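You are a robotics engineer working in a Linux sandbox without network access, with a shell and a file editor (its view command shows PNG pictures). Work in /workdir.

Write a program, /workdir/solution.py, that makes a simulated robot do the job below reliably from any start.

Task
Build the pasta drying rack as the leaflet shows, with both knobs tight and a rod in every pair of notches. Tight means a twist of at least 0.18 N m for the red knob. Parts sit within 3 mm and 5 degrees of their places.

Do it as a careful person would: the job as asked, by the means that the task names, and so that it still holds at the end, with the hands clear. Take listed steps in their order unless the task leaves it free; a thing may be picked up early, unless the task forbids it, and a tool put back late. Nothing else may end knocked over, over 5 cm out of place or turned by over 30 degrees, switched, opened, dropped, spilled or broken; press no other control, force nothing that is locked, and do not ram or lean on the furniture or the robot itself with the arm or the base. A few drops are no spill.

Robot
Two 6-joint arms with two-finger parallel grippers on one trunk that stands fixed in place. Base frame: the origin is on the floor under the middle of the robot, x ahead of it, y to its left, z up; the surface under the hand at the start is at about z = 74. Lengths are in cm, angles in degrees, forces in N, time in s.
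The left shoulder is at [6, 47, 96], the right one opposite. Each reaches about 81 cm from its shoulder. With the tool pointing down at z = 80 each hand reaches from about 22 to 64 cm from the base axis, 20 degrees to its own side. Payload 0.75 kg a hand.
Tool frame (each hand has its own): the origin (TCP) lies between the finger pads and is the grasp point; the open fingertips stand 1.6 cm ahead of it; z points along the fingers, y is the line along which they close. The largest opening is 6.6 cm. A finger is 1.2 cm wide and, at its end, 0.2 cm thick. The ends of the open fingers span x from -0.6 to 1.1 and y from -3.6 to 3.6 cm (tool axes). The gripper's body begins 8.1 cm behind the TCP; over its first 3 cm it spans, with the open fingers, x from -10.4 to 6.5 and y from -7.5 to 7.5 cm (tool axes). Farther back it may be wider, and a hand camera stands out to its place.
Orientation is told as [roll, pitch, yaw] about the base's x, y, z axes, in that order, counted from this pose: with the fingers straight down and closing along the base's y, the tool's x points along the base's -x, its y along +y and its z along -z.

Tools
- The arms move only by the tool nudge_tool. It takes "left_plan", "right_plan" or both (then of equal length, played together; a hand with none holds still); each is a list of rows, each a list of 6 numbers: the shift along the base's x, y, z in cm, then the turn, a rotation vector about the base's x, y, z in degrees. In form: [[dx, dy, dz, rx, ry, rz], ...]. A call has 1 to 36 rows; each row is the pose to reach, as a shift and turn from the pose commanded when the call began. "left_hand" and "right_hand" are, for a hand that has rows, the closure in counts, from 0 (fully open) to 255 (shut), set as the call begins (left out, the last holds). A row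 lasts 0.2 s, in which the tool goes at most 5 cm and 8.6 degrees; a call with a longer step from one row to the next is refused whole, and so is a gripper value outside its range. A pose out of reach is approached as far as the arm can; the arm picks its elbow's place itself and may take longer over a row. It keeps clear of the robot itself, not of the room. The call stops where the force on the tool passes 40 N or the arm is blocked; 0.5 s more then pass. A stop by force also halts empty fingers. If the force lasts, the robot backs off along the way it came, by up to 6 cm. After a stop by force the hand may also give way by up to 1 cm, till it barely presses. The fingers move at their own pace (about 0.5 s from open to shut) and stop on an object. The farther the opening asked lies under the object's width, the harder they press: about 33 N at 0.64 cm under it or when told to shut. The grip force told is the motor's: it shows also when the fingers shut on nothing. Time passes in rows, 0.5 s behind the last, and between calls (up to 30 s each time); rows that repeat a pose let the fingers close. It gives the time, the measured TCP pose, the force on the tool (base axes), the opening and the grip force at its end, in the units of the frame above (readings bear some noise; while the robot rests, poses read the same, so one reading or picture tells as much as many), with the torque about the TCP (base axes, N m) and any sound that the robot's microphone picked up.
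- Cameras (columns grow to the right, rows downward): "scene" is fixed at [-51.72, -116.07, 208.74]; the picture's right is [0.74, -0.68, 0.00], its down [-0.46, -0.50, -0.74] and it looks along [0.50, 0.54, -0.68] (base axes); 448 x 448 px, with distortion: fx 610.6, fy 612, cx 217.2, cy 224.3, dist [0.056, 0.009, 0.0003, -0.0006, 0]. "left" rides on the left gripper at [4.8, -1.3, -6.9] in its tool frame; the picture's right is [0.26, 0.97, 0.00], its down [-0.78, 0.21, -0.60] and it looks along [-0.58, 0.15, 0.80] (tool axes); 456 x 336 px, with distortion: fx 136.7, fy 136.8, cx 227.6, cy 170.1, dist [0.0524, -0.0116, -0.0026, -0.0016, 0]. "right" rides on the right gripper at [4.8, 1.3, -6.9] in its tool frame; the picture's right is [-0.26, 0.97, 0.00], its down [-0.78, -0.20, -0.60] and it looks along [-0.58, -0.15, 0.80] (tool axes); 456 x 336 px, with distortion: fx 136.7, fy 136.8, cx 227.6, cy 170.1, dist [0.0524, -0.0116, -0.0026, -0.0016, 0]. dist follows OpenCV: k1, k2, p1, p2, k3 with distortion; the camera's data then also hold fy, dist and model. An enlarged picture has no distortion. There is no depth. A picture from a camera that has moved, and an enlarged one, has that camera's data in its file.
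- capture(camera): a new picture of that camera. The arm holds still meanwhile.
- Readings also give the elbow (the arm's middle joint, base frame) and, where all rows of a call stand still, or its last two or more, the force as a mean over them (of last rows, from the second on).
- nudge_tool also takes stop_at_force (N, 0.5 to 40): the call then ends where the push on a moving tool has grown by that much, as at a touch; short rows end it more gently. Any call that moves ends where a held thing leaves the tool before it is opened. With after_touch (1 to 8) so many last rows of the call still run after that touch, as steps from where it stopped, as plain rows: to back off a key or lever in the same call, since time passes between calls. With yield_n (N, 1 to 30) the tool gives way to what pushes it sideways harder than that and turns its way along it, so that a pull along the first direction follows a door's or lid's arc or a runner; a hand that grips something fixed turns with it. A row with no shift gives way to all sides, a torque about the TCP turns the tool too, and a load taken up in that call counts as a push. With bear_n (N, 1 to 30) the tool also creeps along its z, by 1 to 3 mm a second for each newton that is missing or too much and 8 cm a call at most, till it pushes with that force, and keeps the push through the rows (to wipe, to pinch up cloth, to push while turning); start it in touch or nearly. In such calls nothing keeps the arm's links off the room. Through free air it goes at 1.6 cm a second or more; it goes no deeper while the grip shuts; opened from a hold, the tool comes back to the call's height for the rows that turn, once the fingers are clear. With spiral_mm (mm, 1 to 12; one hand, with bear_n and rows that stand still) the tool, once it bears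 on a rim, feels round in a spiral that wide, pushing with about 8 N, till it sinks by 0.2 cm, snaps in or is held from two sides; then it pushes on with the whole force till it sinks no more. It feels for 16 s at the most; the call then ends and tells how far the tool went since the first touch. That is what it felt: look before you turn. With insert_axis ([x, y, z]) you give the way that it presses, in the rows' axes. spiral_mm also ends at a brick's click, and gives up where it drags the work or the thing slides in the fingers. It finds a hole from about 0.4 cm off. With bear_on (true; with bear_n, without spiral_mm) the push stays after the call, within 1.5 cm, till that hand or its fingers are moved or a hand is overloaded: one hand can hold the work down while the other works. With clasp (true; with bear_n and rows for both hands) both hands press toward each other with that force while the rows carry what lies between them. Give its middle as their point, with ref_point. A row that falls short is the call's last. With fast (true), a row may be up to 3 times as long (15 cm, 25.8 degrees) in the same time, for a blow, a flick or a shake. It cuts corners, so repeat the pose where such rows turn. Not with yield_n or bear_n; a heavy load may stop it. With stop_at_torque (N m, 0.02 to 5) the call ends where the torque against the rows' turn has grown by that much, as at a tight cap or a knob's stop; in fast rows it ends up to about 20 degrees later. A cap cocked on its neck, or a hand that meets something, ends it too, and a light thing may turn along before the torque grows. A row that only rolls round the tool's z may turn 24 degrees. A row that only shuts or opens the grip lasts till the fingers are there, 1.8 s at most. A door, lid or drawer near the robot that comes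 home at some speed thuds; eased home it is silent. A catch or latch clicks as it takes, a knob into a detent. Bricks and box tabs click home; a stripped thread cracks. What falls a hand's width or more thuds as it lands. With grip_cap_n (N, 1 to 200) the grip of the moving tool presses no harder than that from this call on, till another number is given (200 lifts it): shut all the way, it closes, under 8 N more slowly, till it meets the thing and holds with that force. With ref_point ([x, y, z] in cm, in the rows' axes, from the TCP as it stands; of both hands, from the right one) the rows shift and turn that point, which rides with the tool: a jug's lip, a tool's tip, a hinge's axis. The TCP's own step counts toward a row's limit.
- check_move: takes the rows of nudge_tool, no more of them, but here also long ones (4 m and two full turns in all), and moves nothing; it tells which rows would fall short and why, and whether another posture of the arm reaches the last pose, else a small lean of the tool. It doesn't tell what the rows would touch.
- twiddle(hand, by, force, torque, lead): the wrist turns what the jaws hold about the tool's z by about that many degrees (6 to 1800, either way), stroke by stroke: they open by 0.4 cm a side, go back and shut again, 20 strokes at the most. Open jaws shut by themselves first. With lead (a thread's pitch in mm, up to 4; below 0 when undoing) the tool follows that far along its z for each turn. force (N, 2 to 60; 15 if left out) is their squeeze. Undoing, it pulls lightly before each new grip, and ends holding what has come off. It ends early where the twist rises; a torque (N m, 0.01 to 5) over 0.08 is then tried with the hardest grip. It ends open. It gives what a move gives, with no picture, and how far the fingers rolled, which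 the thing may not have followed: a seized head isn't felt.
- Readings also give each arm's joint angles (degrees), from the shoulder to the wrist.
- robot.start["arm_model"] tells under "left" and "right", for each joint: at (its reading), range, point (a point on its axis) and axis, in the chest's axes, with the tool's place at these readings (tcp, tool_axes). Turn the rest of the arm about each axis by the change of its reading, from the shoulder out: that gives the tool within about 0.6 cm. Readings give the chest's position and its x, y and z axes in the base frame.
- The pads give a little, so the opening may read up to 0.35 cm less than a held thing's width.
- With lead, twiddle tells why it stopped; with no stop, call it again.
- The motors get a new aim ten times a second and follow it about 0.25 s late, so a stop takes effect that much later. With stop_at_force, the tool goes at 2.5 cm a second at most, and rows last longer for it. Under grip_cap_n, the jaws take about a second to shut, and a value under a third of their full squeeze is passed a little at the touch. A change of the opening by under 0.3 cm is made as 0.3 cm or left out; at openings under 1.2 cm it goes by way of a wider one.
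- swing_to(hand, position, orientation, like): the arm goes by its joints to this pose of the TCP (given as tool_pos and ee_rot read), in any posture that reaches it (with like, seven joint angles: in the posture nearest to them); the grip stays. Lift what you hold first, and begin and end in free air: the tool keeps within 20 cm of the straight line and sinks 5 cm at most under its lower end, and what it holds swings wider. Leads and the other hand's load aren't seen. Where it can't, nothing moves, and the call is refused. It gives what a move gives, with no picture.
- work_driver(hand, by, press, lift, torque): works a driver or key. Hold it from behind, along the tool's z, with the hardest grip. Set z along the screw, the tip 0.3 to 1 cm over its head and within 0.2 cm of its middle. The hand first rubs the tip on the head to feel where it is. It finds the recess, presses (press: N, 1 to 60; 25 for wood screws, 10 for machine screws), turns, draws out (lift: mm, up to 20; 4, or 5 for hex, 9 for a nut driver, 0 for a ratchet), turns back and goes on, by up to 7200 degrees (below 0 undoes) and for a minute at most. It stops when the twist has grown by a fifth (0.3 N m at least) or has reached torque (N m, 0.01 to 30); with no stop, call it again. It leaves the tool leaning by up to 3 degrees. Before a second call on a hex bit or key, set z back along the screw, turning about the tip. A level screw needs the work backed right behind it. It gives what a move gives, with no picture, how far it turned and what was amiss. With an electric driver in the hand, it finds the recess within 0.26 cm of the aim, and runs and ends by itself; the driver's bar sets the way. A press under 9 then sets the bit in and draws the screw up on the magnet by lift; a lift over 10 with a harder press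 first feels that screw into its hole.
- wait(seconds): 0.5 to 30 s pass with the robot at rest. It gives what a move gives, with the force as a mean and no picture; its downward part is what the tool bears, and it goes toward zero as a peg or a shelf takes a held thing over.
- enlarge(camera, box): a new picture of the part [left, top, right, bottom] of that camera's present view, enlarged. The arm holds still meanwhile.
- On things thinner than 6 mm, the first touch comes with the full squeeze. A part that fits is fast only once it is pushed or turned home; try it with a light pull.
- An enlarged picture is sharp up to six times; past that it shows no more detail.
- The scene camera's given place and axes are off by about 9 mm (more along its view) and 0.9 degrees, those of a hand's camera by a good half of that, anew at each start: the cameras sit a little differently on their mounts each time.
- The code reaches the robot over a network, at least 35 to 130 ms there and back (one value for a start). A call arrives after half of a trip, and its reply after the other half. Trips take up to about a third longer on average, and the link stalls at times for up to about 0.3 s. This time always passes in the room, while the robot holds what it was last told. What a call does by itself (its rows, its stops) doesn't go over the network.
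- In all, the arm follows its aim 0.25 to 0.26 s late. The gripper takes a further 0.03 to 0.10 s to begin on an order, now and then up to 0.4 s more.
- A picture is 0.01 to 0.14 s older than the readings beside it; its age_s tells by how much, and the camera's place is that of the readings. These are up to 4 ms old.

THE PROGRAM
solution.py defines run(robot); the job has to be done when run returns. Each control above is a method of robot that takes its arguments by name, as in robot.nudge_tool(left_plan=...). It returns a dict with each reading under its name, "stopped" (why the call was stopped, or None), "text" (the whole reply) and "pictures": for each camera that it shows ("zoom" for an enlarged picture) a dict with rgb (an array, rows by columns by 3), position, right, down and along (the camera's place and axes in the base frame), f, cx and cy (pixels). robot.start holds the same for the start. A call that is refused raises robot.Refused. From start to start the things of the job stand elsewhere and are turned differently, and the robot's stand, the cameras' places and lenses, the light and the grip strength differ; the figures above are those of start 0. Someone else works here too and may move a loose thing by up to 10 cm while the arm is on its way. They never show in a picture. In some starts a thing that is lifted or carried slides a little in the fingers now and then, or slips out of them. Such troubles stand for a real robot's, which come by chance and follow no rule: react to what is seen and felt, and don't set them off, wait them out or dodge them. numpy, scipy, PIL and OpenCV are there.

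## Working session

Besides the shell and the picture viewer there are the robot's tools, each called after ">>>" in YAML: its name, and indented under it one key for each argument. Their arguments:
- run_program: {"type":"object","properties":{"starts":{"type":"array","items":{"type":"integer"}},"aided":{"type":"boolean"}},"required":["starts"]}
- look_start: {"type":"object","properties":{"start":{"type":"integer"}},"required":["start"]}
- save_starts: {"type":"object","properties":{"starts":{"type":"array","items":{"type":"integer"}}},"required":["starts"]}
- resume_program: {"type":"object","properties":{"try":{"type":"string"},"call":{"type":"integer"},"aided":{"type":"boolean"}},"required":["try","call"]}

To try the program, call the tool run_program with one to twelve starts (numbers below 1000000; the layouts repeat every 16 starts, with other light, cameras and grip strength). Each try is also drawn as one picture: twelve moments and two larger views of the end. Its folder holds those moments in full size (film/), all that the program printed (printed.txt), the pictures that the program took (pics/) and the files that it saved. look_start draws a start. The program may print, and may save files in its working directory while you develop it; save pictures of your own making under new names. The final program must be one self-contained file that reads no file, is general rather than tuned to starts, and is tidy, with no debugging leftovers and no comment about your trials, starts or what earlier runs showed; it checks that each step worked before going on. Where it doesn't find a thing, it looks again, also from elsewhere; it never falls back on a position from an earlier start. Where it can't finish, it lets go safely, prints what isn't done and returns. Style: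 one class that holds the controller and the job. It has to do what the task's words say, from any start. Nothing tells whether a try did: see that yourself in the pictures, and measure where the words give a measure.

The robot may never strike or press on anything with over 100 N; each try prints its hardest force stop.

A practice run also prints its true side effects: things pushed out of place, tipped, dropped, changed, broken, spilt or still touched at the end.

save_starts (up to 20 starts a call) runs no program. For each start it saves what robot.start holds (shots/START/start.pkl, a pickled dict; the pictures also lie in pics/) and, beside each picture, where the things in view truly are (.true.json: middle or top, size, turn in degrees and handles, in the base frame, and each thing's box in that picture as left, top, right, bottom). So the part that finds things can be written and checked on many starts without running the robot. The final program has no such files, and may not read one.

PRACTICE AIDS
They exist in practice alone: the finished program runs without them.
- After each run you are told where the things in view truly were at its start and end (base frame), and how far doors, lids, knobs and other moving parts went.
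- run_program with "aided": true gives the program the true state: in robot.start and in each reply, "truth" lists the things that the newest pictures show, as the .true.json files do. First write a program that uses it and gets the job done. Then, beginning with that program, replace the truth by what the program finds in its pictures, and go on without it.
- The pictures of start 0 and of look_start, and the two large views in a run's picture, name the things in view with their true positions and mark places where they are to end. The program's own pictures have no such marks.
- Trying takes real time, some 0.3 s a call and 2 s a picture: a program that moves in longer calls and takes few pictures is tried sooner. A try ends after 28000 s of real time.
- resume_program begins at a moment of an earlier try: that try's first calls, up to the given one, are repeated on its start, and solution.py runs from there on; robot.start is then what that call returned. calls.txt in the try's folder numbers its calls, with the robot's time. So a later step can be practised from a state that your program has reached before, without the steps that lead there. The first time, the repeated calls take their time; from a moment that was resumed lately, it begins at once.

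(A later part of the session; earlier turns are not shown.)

```bash
cd /workdir; cat src/e_state.py src/f_motion.py
```

```text
    # ------------------------------------------------------------------ what is known: the Kalman filter

    def add(self, name, kind):
        """A thing with six unknowns: an arm's joint offsets, or else its pose on its parent."""
        size = len(self.cov)
        self.cov = np.pad(self.cov, (0, 6))
        self.things.append(SimpleNamespace(name=name, kind=kind, shape=self.shapes.get(kind), parent=None, pose=np.eye(4),
                                           slot=slice(size, size + 6), seat=None, lost=kind in self.shapes, fallen=False, spot=None))
        return self.things[-1]

    def where(self, thing, view=None):
        """Pose in the base frame, now or when a picture was taken."""
        if thing is None:
            return np.eye(4)
        if thing.kind == "arm":
            return self.forward(thing.name, (view.joints[thing.name] if view else thing.joints) + thing.bias)
        return self.where(thing.parent, view) @ thing.pose

    def middle(self, part):
        return carry(self.where(part), (part.shape.low + part.shape.high)[None] / 2)[0]

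    def relation(self, thing, frame, view=None):
        """Pose of a thing in another's frame, and its derivative by all unknowns."""
        pose, slope = self.where(thing, view), np.zeros((6, len(self.cov)))
        for link, sign in ((thing, 1), (frame, -1)):
            while link:
                if link.kind == "arm":
                    joints = (view.joints[link.name] if view else link.joints) + link.bias
                    slope[:, link.slot] += sign * self.joint_twists(link.name, joints, pose)
                else:
                    slope[:, link.slot] += sign * adjoint(invert(pose) @ self.where(link, view))
                link = link.parent
        return invert(self.where(frame, view)) @ pose, slope

    def doubt(self, thing, frame, point):
        """Standard deviations, along the base's axes, of a point of a thing as seen from a frame."""
        pose = self.where(thing)
        slope = (adjoint(invert(shift(*point)) @ pose) @ self.relation(thing, frame)[1])[:3]
        return np.sqrt(np.diag(slope @ self.cov @ slope.T))

    def loosen(self, thing, shifts, degrees, frame=None):
        """Allows for a thing having moved, along and about the axes of a frame (or the base's, at its middle)."""
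        pose = self.where(thing)
        if frame is None:
            frame = shift(*self.middle(thing)) if thing.shape else pose
        lever = adjoint(invert(pose) @ frame)
        self.cov[thing.slot, thing.slot] += lever @ variance(shifts, degrees) @ lever.T

    def put(self, thing, parent, pose, shifts, degrees):
        """Forgets what was known of a thing's pose and starts from a new one."""
        thing.parent, thing.pose, thing.lost = parent, pose, False
        self.cov[thing.slot] = self.cov[:, thing.slot] = 0
        self.loosen(thing, shifts, degrees)

    def attach(self, thing, parent):
        """From now on the thing rides on another parent; None is the table."""
        change = np.eye(len(self.cov))
        thing.pose, change[thing.slot] = self.relation(thing, parent)
        thing.parent, self.cov = parent, change @ self.cov @ change.T

    def correct(self, thing, frame, seen, information, gradient=0, view=None):
        """Iterated Kalman update from a measured pose of a thing in another's frame."""
        applied = np.zeros(len(self.cov))
        for _ in range(2):
            pose, slope = self.relation(thing, frame, view)
            spread = self.cov @ slope.T
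            gain = spread @ np.linalg.inv(np.eye(6) + information @ slope @ spread)
            step = gain @ (information @ (to_twist(invert(pose) @ seen) + slope @ applied) + gradient) - applied
            applied += step
            for each in self.things:
                if each.kind == "arm":
                    each.bias = each.bias + step[each.slot]
                else:
                    each.pose = each.pose @ to_pose(step[each.slot])
        self.cov = self.cov - gain @ information @ spread.T
        self.cov = (self.cov + self.cov.T) / 2

    # ------------------------------------------------------------------ looking

    def photograph(self, arm, points=None):
        """An enlarged picture of the given points, or else of all that lies ahead of the fingers."""
        low, high = np.array([78, 0]), np.array([378, 220])
        if points is not None:
            pixels = self.project(arm.lens, carry(invert(self.where(arm.camera)), points))
            low, high = np.clip([pixels.min(0) - 8, pixels.max(0) + 8], 0, PICTURE)
        size = np.clip(((high - low) / PICTURE).max(), 1 / 5, 1) * PICTURE
        corner = np.clip((low + high - size) / 2, 0, PICTURE - size)
        picture = self.call("enlarge", camera=arm.name, box=[int(v) for v in (*corner, *(corner + size))])["pictures"]["zoom"]
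        image = cv2.GaussianBlur(picture["rgb"].astype(np.float32), (0, 0), 0.6)
        tints = self.tints(image)
        tints = tints[np.abs(tints - arm.usual_green)[:, :2].max(1) < 0.1]
        if len(tints) > 2000:
            arm.green = np.median(tints, 0)
        return SimpleNamespace(arm=arm, image=image, green=arm.green, focal=picture["f"], size=np.array(image.shape[1::-1]),
                               centre=np.array([picture["cx"], picture["cy"]]),
                               joints={each.name: each.joints for each in self.arms})

    def scene(self, view, things):
        """Shapes of things with their poses in a picture's camera."""
        back = invert(self.where(view.arm.camera, view))
        return [(thing.shape, back @ self.where(thing, view)) for thing in things if thing.shape and not thing.lost]

    def sight(self, view, thing):
        """Fits a thing in a picture near where it is expected; None if it doesn't show there."""
        guess, slope = self.relation(thing, view.arm.camera, view)
        own = adjoint(shift(*(thing.shape.low + thing.shape.high) / 2))
        noise = own @ variance(0.012, 0.08) @ own.T
        if view.arm not in (thing, thing.parent):
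            lever = adjoint(invert(guess) @ invert(view.arm.camera.pose))
            noise += lever @ variance(0.025, 0.08) @ lever.T
        others = self.scene(view, [each for each in self.things if each is not thing])
        fit = self.fit(view, thing.shape, guess, slope @ self.cov @ slope.T + 4 * noise, others)
        if fit:
            damping = np.linalg.inv(np.eye(6) + fit.information @ noise)
            fit.information, fit.gradient = damping @ fit.information, damping @ fit.gradient
        return fit

    def measure(self, view, thing):
        """Updates a thing's pose from a picture. Tells whether it was there, or None if it was out of sight."""
        return self.accept(view, thing, self.sight(view, thing))

    def accept(self, view, thing, fit):
        if fit and fit.quality > 0.42:
            self.correct(thing, view.arm.camera, fit.pose, fit.information, fit.gradient, view)
        return fit and fit.quality > 0.42

    def follow(self, view, moves):
        """Measures things that may have moved by about so much, or now and then by much more. `moves` are for `loosen`."""
        known, best = self.cov, None
        for scale in (1, 5, 15):
            self.cov = known.copy()
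            for thing, shifts, degrees, frame in moves:
                self.loosen(thing, np.multiply(shifts, scale), np.multiply(degrees, scale), frame)
            fits = [self.sight(view, move[0]) for move in moves]
            ratings = [fit.quality + 0.5 * min(fit.weakest, 0.5) for fit in fits if fit]
            rating = sum(ratings) - 0.05 * np.log(scale) * len(ratings) ** 0.5
            if best is None or rating > best[0]:
                best = rating, fits, self.cov
            if min(ratings, default=1) > 0.92:
                break
        self.cov = best[2]
        return [self.accept(view, moves[0][0], best[1][0])] + [self.measure(view, move[0]) for move in moves[1:]]

    def track(self, view, thing, shifts, degrees, frame=None):
        return self.follow(view, [(thing, shifts, degrees, frame)])[0]
    # ------------------------------------------------------------------ driving the arms

    def call(self, tool, **arguments):
        reply = getattr(self.robot, tool)(**arguments)
        if "time" in reply:
            self.note(reply)
        return reply

    def note(self, reply):
        """Takes in the readings; the coarse joint angles are refined by the tool's pose."""
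        weights = np.diag([100, 100, 100, 700, 700, 700.0]) ** 2
        for arm in self.arms:
            rotation = Rotation.from_euler("xyz", reply[f"{arm.name}_ee_rot"], degrees=True).as_rotvec()
            pose = to_pose(np.r_[reply[f"{arm.name}_tool_pos"], rotation]) @ TOOL_DOWN
            joints = np.radians(np.delete(reply[f"{arm.name}_joint angles"], 2)) * JOINT_SIGNS[arm.name]
            slope = self.joint_twists(arm.name, joints, pose)
            miss = to_twist(invert(self.forward(arm.name, joints)) @ pose)
            arm.joints = joints + np.linalg.solve(slope.T @ weights @ slope + 1e6 * np.eye(6), slope.T @ weights @ miss)
            arm.opening, arm.twist = reply[f"{arm.name}_opening"], -pose[:3, 2] @ reply[f"{arm.name}_moment"]
            arm.shape, arm.gripping = self.finger_shape(arm.opening), reply[f"{arm.name}_grip_force"] > 5

    def give(self, arm, joints, point, force):
        """How far the aim of the soft joints must lead for the tool to push with a force at one of its points."""
        frame = shift(*carry(self.forward(arm.name, joints), np.array([point]))[0])
        return self.joint_twists(arm.name, joints, frame)[:3].T @ force / JOINT_STIFFNESS

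    def sag(self, arm, joints):
        return self.give(arm, joints, (0, 0, -12), (0, 0, 10)) * (0, 1.08, 0.8, 0, 0, 0)

    def swing(self, arm, aim):
        """Goes to joint aims by the joints. Unlike rows this is absolute, and can pass a straight wrist."""
        pose = self.forward(arm.name, aim) @ TOOL_DOWN
        try:
            reply = self.call("swing_to", hand=arm.name, position=pose[:3, 3].tolist(),
                              orientation=Rotation.from_matrix(pose[:3, :3]).as_euler("xyz", degrees=True).tolist(),
                              like=np.insert(np.degrees(aim) * JOINT_SIGNS[arm.name], 2, 0).tolist())
        except self.robot.Refused:
            return False
        arm.aim = arm.joints if reply["stopped"] else aim
        return not reply["stopped"]

    def anchor(self, arm):
        """Makes the motors' aim known again, where the arm stands."""
        arm.aim, arm.lag, arm.trim = arm.joints + self.sag(arm, arm.joints), np.zeros(6), np.zeros(6)
        self.swing(arm, arm.aim.clip(*JOINT_LIMITS))

    def send(self, arm, aims, **options):
        """Sends joint aims as rows. Tells whether all were played."""
        poses = [self.forward(arm.name, arm.aim)]
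        for before, aim in zip([arm.aim, *aims], aims):
            step = gap(poses[-1], self.forward(arm.name, aim))
            limit = 8.2 if np.abs(aim - before)[:5].any() else 23.5
            count = int(max(np.linalg.norm(step[:3]) / 4.7, np.degrees(np.linalg.norm(step[3:])) / limit)) + 1
            poses += list(self.forward(arm.name, np.linspace(before, aim, count + 1)[1:]))
        for first in range(0, len(poses) - 1, 36):
            rows = np.array([gap(poses[first], pose) for pose in poses[first + 1:first + 37]])
            rows[:, 3:] = np.degrees(rows[:, 3:])
            reply = self.call("nudge_tool", **{f"{arm.name}_plan": rows.round(4).tolist()}, **options)
            if reply["stopped"] or "out of reach" in reply["text"]:
                self.anchor(arm)
                return False
        arm.aim = aims[-1]
        return True

    def play(self, arm, aims, **options):
        """Plays joint aims, and minds the loads. Tells whether all were played."""
        bends = np.array([arm.aim, *aims])[:, 4]
        straight = np.flatnonzero((np.abs(bends[1:]) < 0.2) | (bends[1:] * bends[:-1] < 0))
        if len(straight) and np.abs(bends - bends[0]).max() > 0.2:
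            first, last = straight[0], straight[np.argmax(np.diff(straight, append=999) > 1)] + 1
            last = min(last, len(aims) - 1)
            done = (self.send(arm, aims[:first] or [arm.aim], **options)
                    and (self.swing(arm, aims[last]) or self.send(arm, aims[first:last + 1]))
                    and (last + 1 == len(aims) or self.play(arm, aims[last + 1:])))
        else:
            done = self.send(arm, aims, **options)
        for each in self.arms:
            if each.load and each.opening < 0.1:
                self.drop(each)
        return done

    def drop(self, arm):
        """Notes that a hand has lost its load."""
        part, arm.load = arm.load, None
        self.attach(part, None)
        part.lost = part.fallen = True
        raise RuntimeError(f"{part.name} slipped out of the {arm.name} hand")

    def drive(self, arm, path, pace=1.0, free=True, **options):
        """Follows true joint waypoints, leading each joint by its sag and stiction. `free` means out of touch."""
        path = np.vstack([arm.joints, np.array(path) - arm.bias])
        path = np.where(np.ptp(path, axis=0) < SMALLEST_STEP, arm.joints, path)
        path = np.vstack([path[:1]] + [np.linspace(a, b, 4)[1:] for a, b in zip(path, path[1:])])
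        poses = self.forward(arm.name, path)
        effort = np.r_[0, np.cumsum(np.max([np.linalg.norm(np.diff(poses[:, :3, 3], axis=0), axis=1) / 4.2,
                                            np.linalg.norm(np.diff(poses[:, :3, :3], axis=0), axis=(1, 2)) / 0.19,
                                            np.abs(np.diff(path, axis=0)).max(1) / 0.17], 0) / pace + 1e-9)]
        steps = np.ones(int(effort[-1] + 1.6))
        steps[-1] = 0.4
        marks = np.cumsum(steps) / steps.sum() * effort[-1]
        aims, before, arm.lag = [], arm.joints, np.zeros(6)
        for joints in np.column_stack([np.interp(marks, effort, column) for column in path.T]):
            arm.lag = np.where(np.abs(joints - before) > 0.0003, np.sign(joints - before) * JOINT_STICTION, arm.lag)
            aims.append(joints + self.sag(arm, joints) + arm.lag + arm.trim)
            before = joints
        arrived = self.play(arm, aims, **options)
        if arrived and free:
            arm.trim = np.clip(arm.trim + before - arm.joints, -0.035, 0.035)
        walk = np.abs(np.diff(path, axis=0)).sum(0).clip(0, 1)
        self.cov[arm.slot, arm.slot] += np.diag(walk * np.radians(0.03) ** 2)
        return arrived

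    def glide(self, arm, goal, pace=0.5, **options):
        """Moves the tool along a straight line to a true pose."""
        start, path = self.where(arm), [arm.joints + arm.bias]
        step = gap(start, goal)
        for share in np.linspace(0, 1, 2 + int(np.linalg.norm(step[:3]) / 1.5 + 6 * np.linalg.norm(step[3:])))[1:]:
            pose, joints = advance(start, share * step), path[-1]
            for _ in range(3):
                slope = self.joint_twists(arm.name, joints, pose) * [[1], [1], [1], [15], [15], [15]]
                miss = to_twist(invert(self.forward(arm.name, joints)) @ pose) * [1, 1, 1, 15, 15, 15]
                joints = joints + np.linalg.solve(slope.T @ slope + 2 * np.eye(6), slope.T @ miss)
            path.append(joints)
        return self.drive(arm, path[1:], pace, **options)

    def raise_by(self, arm, height, pace=0.5, **options):
        return self.glide(arm, shift(z=height) @ self.where(arm), pace, **options)

    def settle(self, arm, goal, point=FINGERTIP, tolerance=(0.08, 0.08, 0.25), degrees=0.7, tries=4):
        """Brings a point of the tool within tolerance of where a goal pose puts it; by the wrist alone if that will do."""
        lever, tolerance = shift(*point), np.r_[tolerance, np.full(3, np.radians(degrees))]
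        for attempt in range(tries + 1):
            joints, now = arm.joints + arm.bias, self.where(arm) @ lever
            miss = gap(now, goal @ lever) / tolerance
            if np.abs(miss).max() < 1 or attempt == tries:
                return np.abs(miss).max() < 1
            slope = self.joint_twists(arm.name, joints, shift(*now[:3, 3]))[:, 3:] / tolerance[:, None]
            step = np.linalg.lstsq(slope, miss, rcond=0.02)[0]
            fine = np.abs(miss - slope @ step).max() < 0.9
            if not (self.drive(arm, [joints + np.r_[0, 0, 0, step]]) if fine else self.glide(arm, goal, 0.4)):
                return False

    @staticmethod
    def resting(arm):
        """The present aim without the lead for stiction, under which the joints would creep on."""
        lag, arm.lag = arm.lag, np.zeros(6)
        return arm.aim - lag

    def roll(self, arm, degrees, pace, **options):
        """Turns the last joint to an angle, by `pace` degrees a row."""
        aim, rows = self.resting(arm), 1 + int(abs(np.degrees(arm.aim[5]) - degrees) / pace)
        return self.play(arm, list(np.linspace(aim, np.r_[aim[:5], np.radians(degrees)], rows + 1)[1:]), **options)

    @staticmethod
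    def counts(opening):
        return int(np.clip(round((MAX_OPENING - opening) * 255 / MAX_OPENING), 0, 255))

    def set_fingers(self, arm, opening):
        """Opens the fingers to a width, or shuts them hard for 0."""
        self.play(arm, [self.resting(arm)], **{f"{arm.name}_hand": self.counts(opening)})
```

```bash
cd /workdir; cat src/i_grasp.py src/j_site.py
```

```text
    # ------------------------------------------------------------------ grasping

    @staticmethod
    def part_grasps():
        """Ways to hold each kind of part, as tool poses in its frame. From `final` ones it can be fitted."""
        def ways(frames, stations, depth, width, play, cost=0.0, final=False, yaws=(0, 180), pitches=(-20, 0, 20)):
            return [(frame @ shift(x, 0, -depth) @ spin("z", yaw) @ spin("y", pitch) @ TOOL_DOWN @ shift(*-FINGERTIP),
                     width, width + play, cost + abs(pitch) / 40, final)
                    for frame in np.reshape(frames, (-1, 4, 4)) for x in stations for yaw in yaws for pitch in pitches]

        round_rod, round_post = SYMMETRY["rod"] @ spin("y", -90), SYMMETRY["upright"] @ spin("y", -90)
        round_bearer = shift(z=0.9) @ spin("x", (0, 180, 90, 270))
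        round_knob = SYMMETRY["knob"] @ shift(z=1.1)
        knob_sides = spin("z", np.arange(0, 360, 30)) @ shift(z=1.0) @ spin("y", 90)
        halves, walls = spin("z", (0, 180)), (-10.2, -7.4, -4.6, 4.6, 7.4, 10.2)
        table = {
            "base": ways(halves @ shift(0, 5.45, 3.05), (0,), 0.42, 0.6, 2.2, pitches=(-10, 0, 10))
            + ways(halves @ shift(13.3, 0, BASE_TOP) @ spin("z", 90), (0,), 0.9, 1.47, 1.6, 1, pitches=(-20, -10, 0, 10, 20)),
            "tray": ways(halves @ shift(0, -4.9, 1.8), (-3.8,), 1.15, 0.2, 2.4, 0, True, yaws=(0,))
            + ways(halves @ shift(0, 4.9, 1.8), (-3.8,), 1.15, 0.2, 2.4, 4, True, yaws=(0,))
            + ways(halves @ shift(8.9, 0, 1.8) @ spin("z", 90), (0,), 1.15, 0.2, 2.4, 5),
            "upright": ways(round_post, (3.7,), 0.7, 2.6, 2.0, 0, True, yaws=(0,), pitches=(21, 27))
            + ways(round_post, (4.3,), 0.7, 2.6, 2.0, 2, True, yaws=(0,), pitches=(15, 21))
            + ways(round_post, (2.5, 8.5, 14.5), 0.7, 2.6, 2.0, 1),
            "bearer": ways(halves @ round_bearer[0], (1,), 0.55, 2.6, 2.0, 0, True, yaws=(0,))
            + ways(halves @ round_bearer[0], (1,), 0.0, 2.6, 2.0, 1, True, yaws=(0,))
            + ways(round_bearer[:2], walls, 0.6, 2.6, 2.0, 2) + ways(round_bearer[2:], (-1.7, 1.7, *walls), 0.8, 1.8, 2.0, 2),
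            "knob": ways(round_knob, (-FINGERTIP[0],), 0.6, 3.0, 2.0, 0, True, yaws=(0,), pitches=(0,))
            + ways(round_knob, (0,), 0.6, 3.0, 2.0, 1, yaws=(0,), pitches=(-20, 20))
            + ways(round_knob @ spin("x", 180), (0,), 0.3, 3.0, 2.0, 2, yaws=(0,)) + ways(knob_sides, (0,), 0.5, 3.0, 2.0, 2),
            "rod": ways(round_rod, (-7.3,), 1.0, 1.0, 1.6, 0, True, yaws=(0,))
            + ways(round_rod, (-7.3,), 0.52, 1.0, 1.6, 2, True, yaws=(0,))
            + ways(round_rod, (-3.5, 0), 1.0, 1.0, 1.6, 1) + ways(round_rod, (-11.7,), 1.0, 1.0, 1.6, 1.5)
            + ways(round_rod, (-11.7, -3.5, 0), 0.52, 1.0, 1.6, 3)}
        names = ("poses", "width", "opening", "cost", "final")
        return {kind: SimpleNamespace(**dict(zip(names, map(np.array, zip(*rows))))) for kind, rows in table.items()}

    def reframe(self, part, change):
        """Describes a symmetric part by an equivalent pose."""
        matrix = np.eye(len(self.cov))
        matrix[part.slot, part.slot] = adjoint(invert(change))
        part.pose, self.cov = part.pose @ change, matrix @ self.cov @ matrix.T

    def level(self, part):
        """Turns the frame of a lying round part about its axis until its x points up."""
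        up = self.where(part)[2]
        if part.kind in ("rod", "knob") and abs(up[2]) < 0.7:
            self.reframe(part, turn("z", np.arctan2(up[1], up[0])))

    def grip_poses(self, kind, pose):
        """The tool's poses for all grasps of a part. Close to the robot's platform they lean away from it."""
        poses = pose @ self.grasps[kind].poses
        near = ramp(poses[:, 0, 3], 27, 23) * ramp(poses[:, 2, 3], 84, 80) * (kind != "base")
        return poses @ shift(*FINGERTIP) @ spin("x", 15 * near * poses[:, 0, 1]) @ shift(*-FINGERTIP)

    def pickings(self, arm, kind, pose, obstacles):
        """What each grasp costs for taking a part from where it lies; inf if it can't be done. Setbacks vary the choice."""
        grasps = self.grasps[kind]
        poses, cost = self.grip_poses(kind, pose), np.full(len(grasps.cost), np.inf)
        index = np.flatnonzero(poses[:, 2, 2] < -0.4)
        poses = poses[index]
        cost[index] = self.rate(arm, [poses @ shift(z=-APPROACH), poses, shift(z=5) @ poses], grasps.opening[index], obstacles)[1]
        cost[index] += 6 * (1 + poses[:, 2, 2]) + max(self.stalls - 1, 0) * self.random.uniform(0, 2, len(index))
        return cost + grasps.cost

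    def placings(self, arm, kind, target, holds, obstacles, slack=0.0):
        """For each hold: cost, approach joints and symmetry of the best way to put a part at a target."""
        poses = (target @ SYMMETRY[kind] @ holds[:, None]).reshape(-1, 4, 4)
        cost, joints = np.full(len(poses), np.inf), np.zeros((len(poses), 6))
        index = np.flatnonzero(poses[:, 2, 2] < -0.15)
        poses = poses[index]
        stages, cost[index] = self.rate(arm, [shift(z=4) @ poses, poses, poses @ shift(z=-APPROACH)],
                                        self.grasps[kind].width.max() + RELEASE, obstacles, slack=slack)
        cost[index] += 3 * (1 + poses[:, 2, 2]) + 0.3 * np.abs(stages[0, :, 5])
        joints[index] = stages[0]
        best = cost.reshape(len(holds), -1).argmin(1)
        flat = best + len(SYMMETRY[kind]) * np.arange(len(holds))
        return cost[flat], joints[flat], SYMMETRY[kind][best]

    def meeting(self, giver, kind, hold, wanted):
        """Plans a handover to a grasp of finite `wanted` cost: the giver's joints and the grasp, or None."""
        taker, grasps = self.other(giver), self.grasps[kind]
        ours, theirs = [self.hand_spheres(arm, grasps.opening.max()) for arm in (giver, taker)]
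        index = self.random.permutation(np.flatnonzero(np.isfinite(wanted)))[:150]
        holds = invert(hold) @ grasps.poses[index]
        room = np.min([np.linalg.norm(carry(shift(z=a) @ holds @ shift(z=-b), theirs[:, :3])[:, :, None] - ours[:, :3], axis=-1)
                       - theirs[:, 3:] - ours[:, 3] for a, b in ((0, 0), (3, 0), (0, 3), (0, 6))], (0, 2, 3))
        price = wanted[index] + 4 * np.exp(-room.clip(0))
        keep = [i for i in np.argsort(price) if room[i] > 0.35][:40]
        if not keep:
            return None
        side = np.sign(SHOULDER[giver.name][1])
        x, y, z, yaw, lean, roll = self.random.uniform((26, -8, 90, -10, 0, -180), (42, 20, 108, 120, 100, 180), (900, 6)).T
        poses = upright_tool(x, side * y, z, -side * yaw, lean) @ spin("z", roll)
        joints, cost = self.postures(giver, [poses, poses @ shift(z=-APPROACH)])
        cost += 0.4 * np.abs(joints[0, :, 5]) + (z - 90) / 20
        best = np.argsort(cost)[:200]
        goals = (poses[best, None] @ holds[keep]).reshape(-1, 4, 4)
        answers, extra = self.postures(taker, [goals @ shift(z=-APPROACH), goals])
        total = (cost[best, None] + price[keep]).ravel() + extra + 0.4 * np.abs(answers[0, :, 5])
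        obstacles = self.obstacles()
        for choice in np.argsort(total)[:min(150, np.isfinite(total).sum())]:
            give, take = joints[:, best[choice // len(keep)]], answers[:, choice]
            centre = self.forward(giver.name, give[0]) @ invert(hold)
            ends = carry(centre, np.linspace(*HULLS[kind][:2], 12))
            (a, a_radii), (b, b_radii) = self.body(giver, give[0], 3, False), self.body(taker, take[1], 3, False)
            apart = np.linalg.norm(a[:, None] - b, axis=-1) - a_radii[:, None] - b_radii
            free = [self.clearance(arm, q, 3, obstacles, False, False)[0].min() for arm, q in ((giver, give), (taker, take))]
            free += [self.room(ends, obstacles).min() - 3, apart[-10:].min(), apart[:, -10:].min()]
            if min(free) > 2.5:
                return give[0], index[keep[choice % len(keep)]]
        return None

    def close_on(self, arm, part, index):
        """Goes to a part, finds it anew and shuts the fingers on it by one of its grasps."""
        grasps = self.grasps[part.kind]
        goal = self.grip_poses(part.kind, self.where(part))[index]
        self.travel(arm, self.postures(arm, [goal[None] @ shift(z=-APPROACH), goal[None]])[0][0, 0], grasps.opening[index])
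        for back in (APPROACH, 2.5 + (grasps.width[index] > 1.5)):
            self.settle(arm, goal @ shift(z=-back), tolerance=(0.3, 0.3, 0.8), degrees=2, tries=2)
            if not self.track(self.photograph(arm), part, (0.1, 0.1, 0.03 if part.kind == "rod" else 0.002), (0.03, 0.03, 0.5)):
                self.mislay(part, "is not where it was")
            goal = self.grip_poses(part.kind, self.where(part))[index]
        self.glide(arm, goal, 0.4)
        self.settle(arm, goal, tolerance=(0.3, 0.3, 0.15), degrees=2, tries=1)
        if np.linalg.norm(gap(self.where(arm), goal)[:3]) < 0.8:
            self.set_fingers(arm, 0)
        if not -0.5 < arm.opening - grasps.width[index] < 0.35:
            self.set_fingers(arm, grasps.opening[index])
            self.glide(arm, goal @ shift(z=-APPROACH))
            self.mislay(part, "could not be gripped")

    def mislay(self, part, reason):
        """Gives up on a part's pose; a part in a hand is measured there instead."""
        if part.parent not in self.arms:
            part.lost = True
        raise RuntimeError(f"{part.name} {reason}")

    def take_up(self, arm, part, index):
        """Notes that a part now rides in a hand, centred between the fingers."""
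        hold, nominal = self.relation(arm, part)[0], self.grasps[part.kind].poses[index]
        miss = to_twist(invert(nominal) @ hold) * (1, 0, 1, 0, 1, 0)
        self.put(part, arm, invert(nominal @ to_pose(miss)), 0.01, 0.01)
        self.loosen(part, (0.25, 0.06, 0.25), (3, 3, 1.5), self.where(arm))
        arm.load, arm.grasp, arm.stance, part.fallen = part, index, self.stance(part.kind, invert(nominal)), False

    def stance(self, kind, pose):
        """The middle and the long axis of a part at a pose."""
        shape = self.shapes[kind]
        return carry(pose, (shape.low + shape.high)[None] / 2)[0], pose[:3, 0 if kind in ("tray", "bearer") else 2]

    def holds_well(self, arm):
        """Whether the load still sits in the fingers about as it was to be gripped."""
        (middle, axis), (distance, degrees) = self.stance(arm.load.kind, arm.load.pose), FITTING[arm.load.kind].slide
        return np.linalg.norm(middle - arm.stance[0]) < distance and abs(axis @ arm.stance[1]) > np.cos(np.radians(degrees))

    def in_hand(self, arm):
        """Measures the load in the fingers, however it may have slid, and returns the picture."""
        part, view = arm.load, self.photograph(arm)
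        if not self.track(view, part, (0.05, 0.006, 0.05), (0.3, 0.7, 0.12), self.where(arm)):
            x, pitch = np.mgrid[-1.5:2:1.5, -60:61:10].reshape(2, -1)
            pose = part.pose
            if not self.recognise(part, shift(x, 0, 0.8) @ spin("y", pitch) @ shift(z=-0.8) @ pose, [view], 0.4, 3, arm):
                self.put(part, arm, pose, 0.4, 3)
                raise RuntimeError(f"{part.name} does not show in the {arm.name} hand")
        return view

    def pick(self, arm, part, index):
        if arm.load:
            self.lay_aside(arm, self.where(self.base))
        self.withdraw(self.other(arm))
        self.close_on(arm, part, index)
        self.take_up(arm, part, index)
        self.raise_by(arm, 6)
        self.in_hand(arm)

    def hand_over(self, giver, joints, index):
        part, taker = giver.load, self.other(giver)
        self.withdraw(taker)
        self.travel(giver, joints)
        self.in_hand(giver)
        self.close_on(taker, part, index)
        self.take_up(taker, part, index)
        self.release(giver, 2.0)
        self.withdraw(giver)
        self.in_hand(taker)

    def release(self, arm, play=RELEASE):
        """Opens the fingers a little and draws them back."""
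        arm.load = None
        self.set_fingers(arm, arm.opening + play)
        self.glide(arm, self.where(arm) @ shift(z=-APPROACH))

    # ------------------------------------------------------------------ bringing parts to where they are needed

    def parking_place(self, arm, part, hold, site):
        """Where an arm can lay a part so that the right hand can take it later: its pose and the joints, or None."""
        _, half_length, half_width, lying = LYING[part.kind]
        others = [p for p in self.parts if not p.lost and p is not part and p.parent not in self.arms]
        taken = self.covered(others, 0) | self.reserved | ~self.table | (self.to_rest == 0) | (self.to_leaflet < 3)
        room = self.distances(taken)
        x, y, yaw = np.mgrid[22:73:1.5, -85:10:1.5, 0:360:15 if half_length > 2 else 360].reshape(3, -1)
        spots = shift(x, y, TABLE_Z) @ spin("z", yaw)
        spots = spots[self.lookup(room, spots[:, :3, 3]) > 2 + half_width]
        footprint = np.array([(a, b, 0) for a in np.linspace(-1, 1, 11) for b in (-1, 0, 1)]) * (half_length, half_width, 0)
        free = self.lookup(room, carry(spots, footprint))
        spots, free = spots[free.min(1) > 2.4], free[free.min(1) > 2.4]
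        flat = lying[0] @ SYMMETRY[part.kind]
        poses = spots @ flat[np.argmin((flat @ hold)[:, 2, 2])]
        if not len(poses):
            return None
        cost = self.postures(arm, [poses @ hold])[1] + 0.4 * free.mean(1) + 30 * np.exp(-free.min(1))
        cost += np.abs(np.linalg.norm((spots[:, :3, 3] - SHOULDER["right"])[:, :2], axis=1) - 40) / 10
        order = list(PART_COUNTS)
        later = [(p.kind, self.where(p)) for p in others if order.index(p.kind) >= order.index(part.kind)]
        later += self.rack_obstacles(site, part.kind)
        for _ in range(40):
            choice = cost.argmin()
            if not np.isfinite(cost[choice]):
                break
            pose = poses[choice]
            price, joints, symmetry = self.placings(arm, part.kind, pose, hold[None], self.obstacles(part))
            if price[0] < 7 and self.pickings(self.right, part.kind, pose, later)[self.grasps[part.kind].final].min() < 6:
                return pose @ symmetry[0], joints[0]
            cost[np.linalg.norm((poses - pose) * (10, 10, 10, 1), axis=(1, 2)) < 4.5] = np.inf
        return None

    def lay_down(self, arm, pose, joints):
        part = arm.load
        self.withdraw(self.other(arm))
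        self.travel(arm, joints)
        self.track(self.photograph(arm), part, (0.05, 0.006, 0.05), (0.3, 0.7, 0.12), self.where(arm))
        self.glide(arm, shift(z=0.8) @ pose @ invert(part.pose), 0.4)
        self.glide(arm, shift(z=-0.1) @ pose @ invert(part.pose), 0.3, free=False)
        self.put(part, None, advance(pose, gap(pose, self.where(part)) * (1, 1, 0, 0, 0, 1)), (0.3, 0.3, 0.01), (0.03, 0.03, 2))
        self.release(arm, 2.0)
        if not self.track(self.photograph(arm), part, (0.05, 0.05, 0.05 * (part.kind == "rod")), (0, 0, 0.3)):
            part.fallen = True
            self.mislay(part, "is not where it was laid")

    def lay_aside(self, arm, site):
        place = self.parking_place(arm, arm.load, invert(arm.load.pose), site)
        if not place:
            raise RuntimeError(f"there is no room to lay {arm.load.name} aside")
        self.lay_down(arm, *place)

    def fetch(self, part, wanted, site):
        """Gets a part into the right hand by a grasp of finite `wanted` cost, regrasping if need be."""
        grasps = self.grasps[part.kind]
        for _ in range(7):
            holder = part.parent if part.parent in self.arms else None
            if holder is self.right and np.isfinite(wanted[holder.grasp]) and self.holds_well(holder):
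                return
            if holder is None:
                self.pick(*self.best_pick(part, wanted))
                continue
            plan = holder is self.left and self.meeting(holder, part.kind, invert(part.pose), wanted)
            place = not plan and part.kind != "rod" and self.parking_place(holder, part, invert(part.pose), site)
            if place:
                self.lay_down(holder, *place)
                continue
            for _ in range(0 if plan else 8):
                plan = self.meeting(holder, part.kind, invert(part.pose), grasps.cost + 6 * self.random.random(len(wanted)))
                if plan and (holder is self.left or self.meeting(self.left, part.kind, grasps.poses[plan[1]], wanted)):
                    break
            if not plan:
                break
            self.hand_over(holder, *plan)
        raise RuntimeError(f"{part.name} could not be brought into the right hand")

    def best_pick(self, part, wanted):
        """The arm, part and grasp with which to start fetching a part."""
        self.level(part)
        pose, obstacles = self.where(part), self.obstacles(part)
        right, left = [np.minimum(self.pickings(arm, part.kind, pose, self.walled(obstacles)),
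                                  self.pickings(arm, part.kind, pose, obstacles) + 6) for arm in self.arms]
        if np.isfinite(right + wanted).any():
            return self.right, part, np.argmin(right + wanted)
        if part.kind == "rod" or not np.isfinite(right).any():
            for index in np.argsort(left)[:min(12, np.isfinite(left).sum())]:
                if self.meeting(self.left, part.kind, self.grasps[part.kind].poses[index], wanted):
                    return self.left, part, index
        if not np.isfinite([right, left]).any():
            self.mislay(part, "is out of reach")
        return (self.right, part, right.argmin()) if np.isfinite(right).any() else (self.left, part, left.argmin())
    # ------------------------------------------------------------------ the rack's site

    def rack_seats(self):
        """The places of the parts on the base, in the leaflet's order, and the seats that each rests on."""
        def seat(kind, pose, *on):
            return SimpleNamespace(kind=kind, pose=pose, on=on or [ground], part=None, done=False, aim_off=np.zeros(3))

        ground, top = SimpleNamespace(pose=np.eye(4), part=self.base), BASE_TOP + POST_LENGTH
        uprights = [seat("upright", shift(x, 0, BASE_TOP)) for x in (SOCKET_X, -SOCKET_X)]
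        bearers = [seat("bearer", post.pose @ shift(z=POST_LENGTH) @ spin("z", 90), post) for post in uprights]
        knobs = [seat("knob", bearer.pose @ shift(z=BEARER_TOP), bearer) for bearer in bearers]
        rods = [seat("rod", shift(0, side * y, top + NOTCH_FLOOR + ROD_RADIUS) @ spin("y", 90), *bearers)
                for y in NOTCHES[::-1] for side in (1, -1)]  # side by side in turn, or their weight would tilt the uprights
        return [seat("tray", shift(z=BASE_TOP)), *uprights, *bearers, *knobs, *rods]

    def rack_obstacles(self, site, kind):
        """The base at a site, and what stands on it by the time that a kind is fetched."""
        order = list(PART_COUNTS)
        return self.walled([("base", site)] + [(seat.kind, site @ seat.pose) for seat in self.seats
                                               if order.index(seat.kind) <= order.index(kind) and seat.kind != "rod"])

    def wanted(self, seat, target, obstacles):
        """What each grasp costs for fitting a part at a seat; inf if it won't do."""
        grasps = self.grasps[seat.kind]
        cost = np.full(len(grasps.cost), np.inf)
        cost[grasps.final] = self.placings(self.right, seat.kind, target, grasps.poses[grasps.final], obstacles)[0]
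        return cost + grasps.cost

    def site_cost(self, site):
        """How awkward it is for the right arm to build the rack with the base at a site."""
        hulls = [("base", site)] + [(seat.kind, site @ seat.pose) for seat in self.seats]
        return sum(self.wanted(seat, hulls[i + 1][1], hulls[:min(i + 1, 8)]).min()
                   for i, seat in enumerate(self.seats) if seat.kind != "rod" or abs(seat.pose[1, 3]) > 11)

    @staticmethod
    def between(start, sites, shares):
        """Poses on the table at shares of the way from a start to one or more sites."""
        shares = np.reshape(shares, (-1,) + (1,) * (sites.ndim - 2))
        x, y = [start[i, 3] + shares * (sites[..., i, 3] - start[i, 3]) for i in (0, 1)]
        angle = np.arctan2(sites[..., :2, 0] @ start[:2, 1], sites[..., :2, 0] @ start[:2, 0])
        return shift(x, y, TABLE_Z) @ turn("z", np.arctan2(start[1, 0], start[0, 0]) + shares * angle)

    def in_the_way(self, sites):
        """The loose parts, and for each of them the sites that the base can't slide to past it."""
        rim = np.array([(x, y, 1) for x in np.linspace(-14, 14, 13) for y in np.linspace(-6.5, 6.5, 6)])
        points = carry(self.between(self.where(self.base), sites, np.linspace(0, 1, 9)), rim)
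        loose = [part for part in self.parts[1:] if not part.lost and not part.seat and part.parent not in self.arms]
        gaps = [self.to_hull(part.kind, self.where(part), points) for part in loose]
        gaps = np.array(gaps + [self.lookup(layer, points) for layer in (self.to_rest, self.to_leaflet, self.distances(~self.table))]).min(-1)
        blocked = (gaps.min(1) < np.minimum(gaps[:, 0] - 0.4, 2)) | (gaps[:, -1] < 2.5)
        return loose, blocked[:-3], blocked[-3:].any(0)

    def to_park(self, site):
        """The parts that lie in the base's way, or that could not be taken once the rack stands at a site."""
        loose, blocked, _ = self.in_the_way(site[None])
        return [part for part, blocks in zip(loose, blocked[:, 0]) if blocks or part.kind != "rod" and not np.isfinite(
            self.pickings(self.right, part.kind, self.where(part), self.rack_obstacles(site, part.kind))).any()]

    def choose_site(self):
        """A place for the base where the right hand can stand straight over both studs."""
        start = self.where(self.base)
        x, y, angle = np.mgrid[26:54:2, -56:0:2, -60:61:12].reshape(3, -1)
        sites = shift(x, y, TABLE_Z) @ turn("z", np.arctan2(start[1, 0], start[0, 0]) + np.radians(angle))
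        sockets = carry(sites, np.array([(SOCKET_X, 0, 0), (-SOCKET_X, 0, 0)]))
        distance = np.linalg.norm((sockets - SHOULDER["right"])[..., :2], axis=-1)
        keep = (distance.max(1) < 51.5) & (distance.min(1) > 28)
        sites, effort = sites[keep], (np.hypot(x - start[0, 3], y - start[1, 3]) / 8 + np.abs(angle) / 25)[keep]
        loose, blocked, barred = self.in_the_way(sites)
        rough = effort + np.array([2.5 + 10 * (part.kind == "rod") for part in loose]) @ blocked + 1000 * barred
        for _ in range(12):
            choices = []
            while len(choices) < 5 and rough.min() < 1000:
                site, cost = sites[rough.argmin()], rough.min() - 2.5 * blocked[:, rough.argmin()].sum()
                rough[np.linalg.norm((sites - site) * (10, 10, 10, 1), axis=(1, 2)) < 3.2] = 1000
                choices.append((cost + self.site_cost(site) + 2.5 * len(self.to_park(site)), site))
            for cost, site in sorted(choices, key=lambda choice: choice[0]):
                if cost < np.inf and self.can_clear(site):
                    return site
        raise RuntimeError("there is no room for the rack within reach")

    def can_clear(self, site):
        """Reserves the base's way to a site, and tries out in thought whether all parts in it can be laid aside."""
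        self.reserved = self.under([("base", pose) for pose in self.between(self.where(self.base), site, np.linspace(0, 1, 9))], 0.5)
        parts = self.to_park(site)
        poses = [part.pose for part in parts]
        try:
            for part in parts:
                arm, index = self.parking_grasp(part)
                place = self.parking_place(arm, part, self.grasps[part.kind].poses[index], site)
                if not place:
                    return False
                part.pose = place[0]
            return True
        finally:
            for part, pose in zip(parts, poses):
                part.pose = pose

    def parking_grasp(self, part):
        costs = np.array([self.pickings(arm, part.kind, self.where(part), self.obstacles(part)) for arm in self.arms])
        hand, index = np.unravel_index(np.argmin(costs + [[0], [20]]), costs.shape)
        return self.arms[hand], index

    def park(self, part, site):
        arm, index = self.parking_grasp(part)
        self.pick(arm, part, index)
        self.lay_aside(arm, site)

    def slide_base(self, site):
        """Pinches a rail or a socket's wall and slides the base toward a site, as far as one grasp allows."""
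        base, start, obstacles = self.base, self.where(self.base), self.obstacles(self.base)
        for share in (1, 0.7, 0.4):
            way = self.between(start, site, np.linspace(0, share, 4))
            costs = np.array([np.max([self.pickings(arm, "base", pose, obstacles) for pose in way], 0) for arm in self.arms])
            if np.isfinite(costs).any():
                break
        else:
            raise RuntimeError("the base is out of reach")
        hand, index = np.unravel_index(costs.argmin(), costs.shape)
        arm = self.arms[hand]
        self.withdraw(self.other(arm))
        self.close_on(arm, base, index)
        level, way = self.where(arm), gap(start, way[-1])
        count = int(max(np.linalg.norm(way[:2]) / 4, abs(way[5]) / 0.18)) + 1

        def flat(pose, step):
            return advance(pose, step * (1, 1, 0, 0, 0, 1))

        for goal in self.between(start, site, share * np.r_[np.linspace(0, 1, count + 1)[1:], 1]):
            before = flat(level, gap(level, self.where(arm)))
            self.glide(arm, flat(base.pose, gap(base.pose, goal)) @ invert(base.pose) @ before, 0.35, free=False)
            base.pose = flat(level, gap(level, self.where(arm))) @ invert(before) @ base.pose
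            self.loosen(base, (0.2, 0.2, 0.02), (0.1, 0.1, 5), shift(*before[:3, 3]))
            if arm.opening < 0.25 or not self.measure(self.photograph(arm), base):
                break
        self.glide(arm, self.where(arm), free=False)
        self.release(arm)
        self.put(base, None, self.between(base.pose, base.pose, 0)[0], (0.8, 0.8, 0.01), (0.03, 0.03, 3))
        if not self.measure(self.look_over(self.middle(base), 20, arms=[arm]), base):
            self.mislay(base, "is not where it was slid")

    def prepare_site(self):
        """Step 1: clears a site in the right arm's reach and slides the base there."""
        for _ in range(4):
            here = self.where(self.base)
            if self.site_cost(here) < SITE_LIMIT and not self.to_park(here):
                self.reserved = self.covered([self.base], 0.5)
                return
            for arm in self.arms:
                if arm.load:
                    self.lay_aside(arm, here)
            site = here if self.site_cost(here) < SITE_LIMIT and self.can_clear(here) else self.choose_site()
            for part in self.to_park(site):
                self.park(part, site)
            if site is not here:
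                self.slide_base(site)
        raise RuntimeError("the base could not be brought within reach")
```

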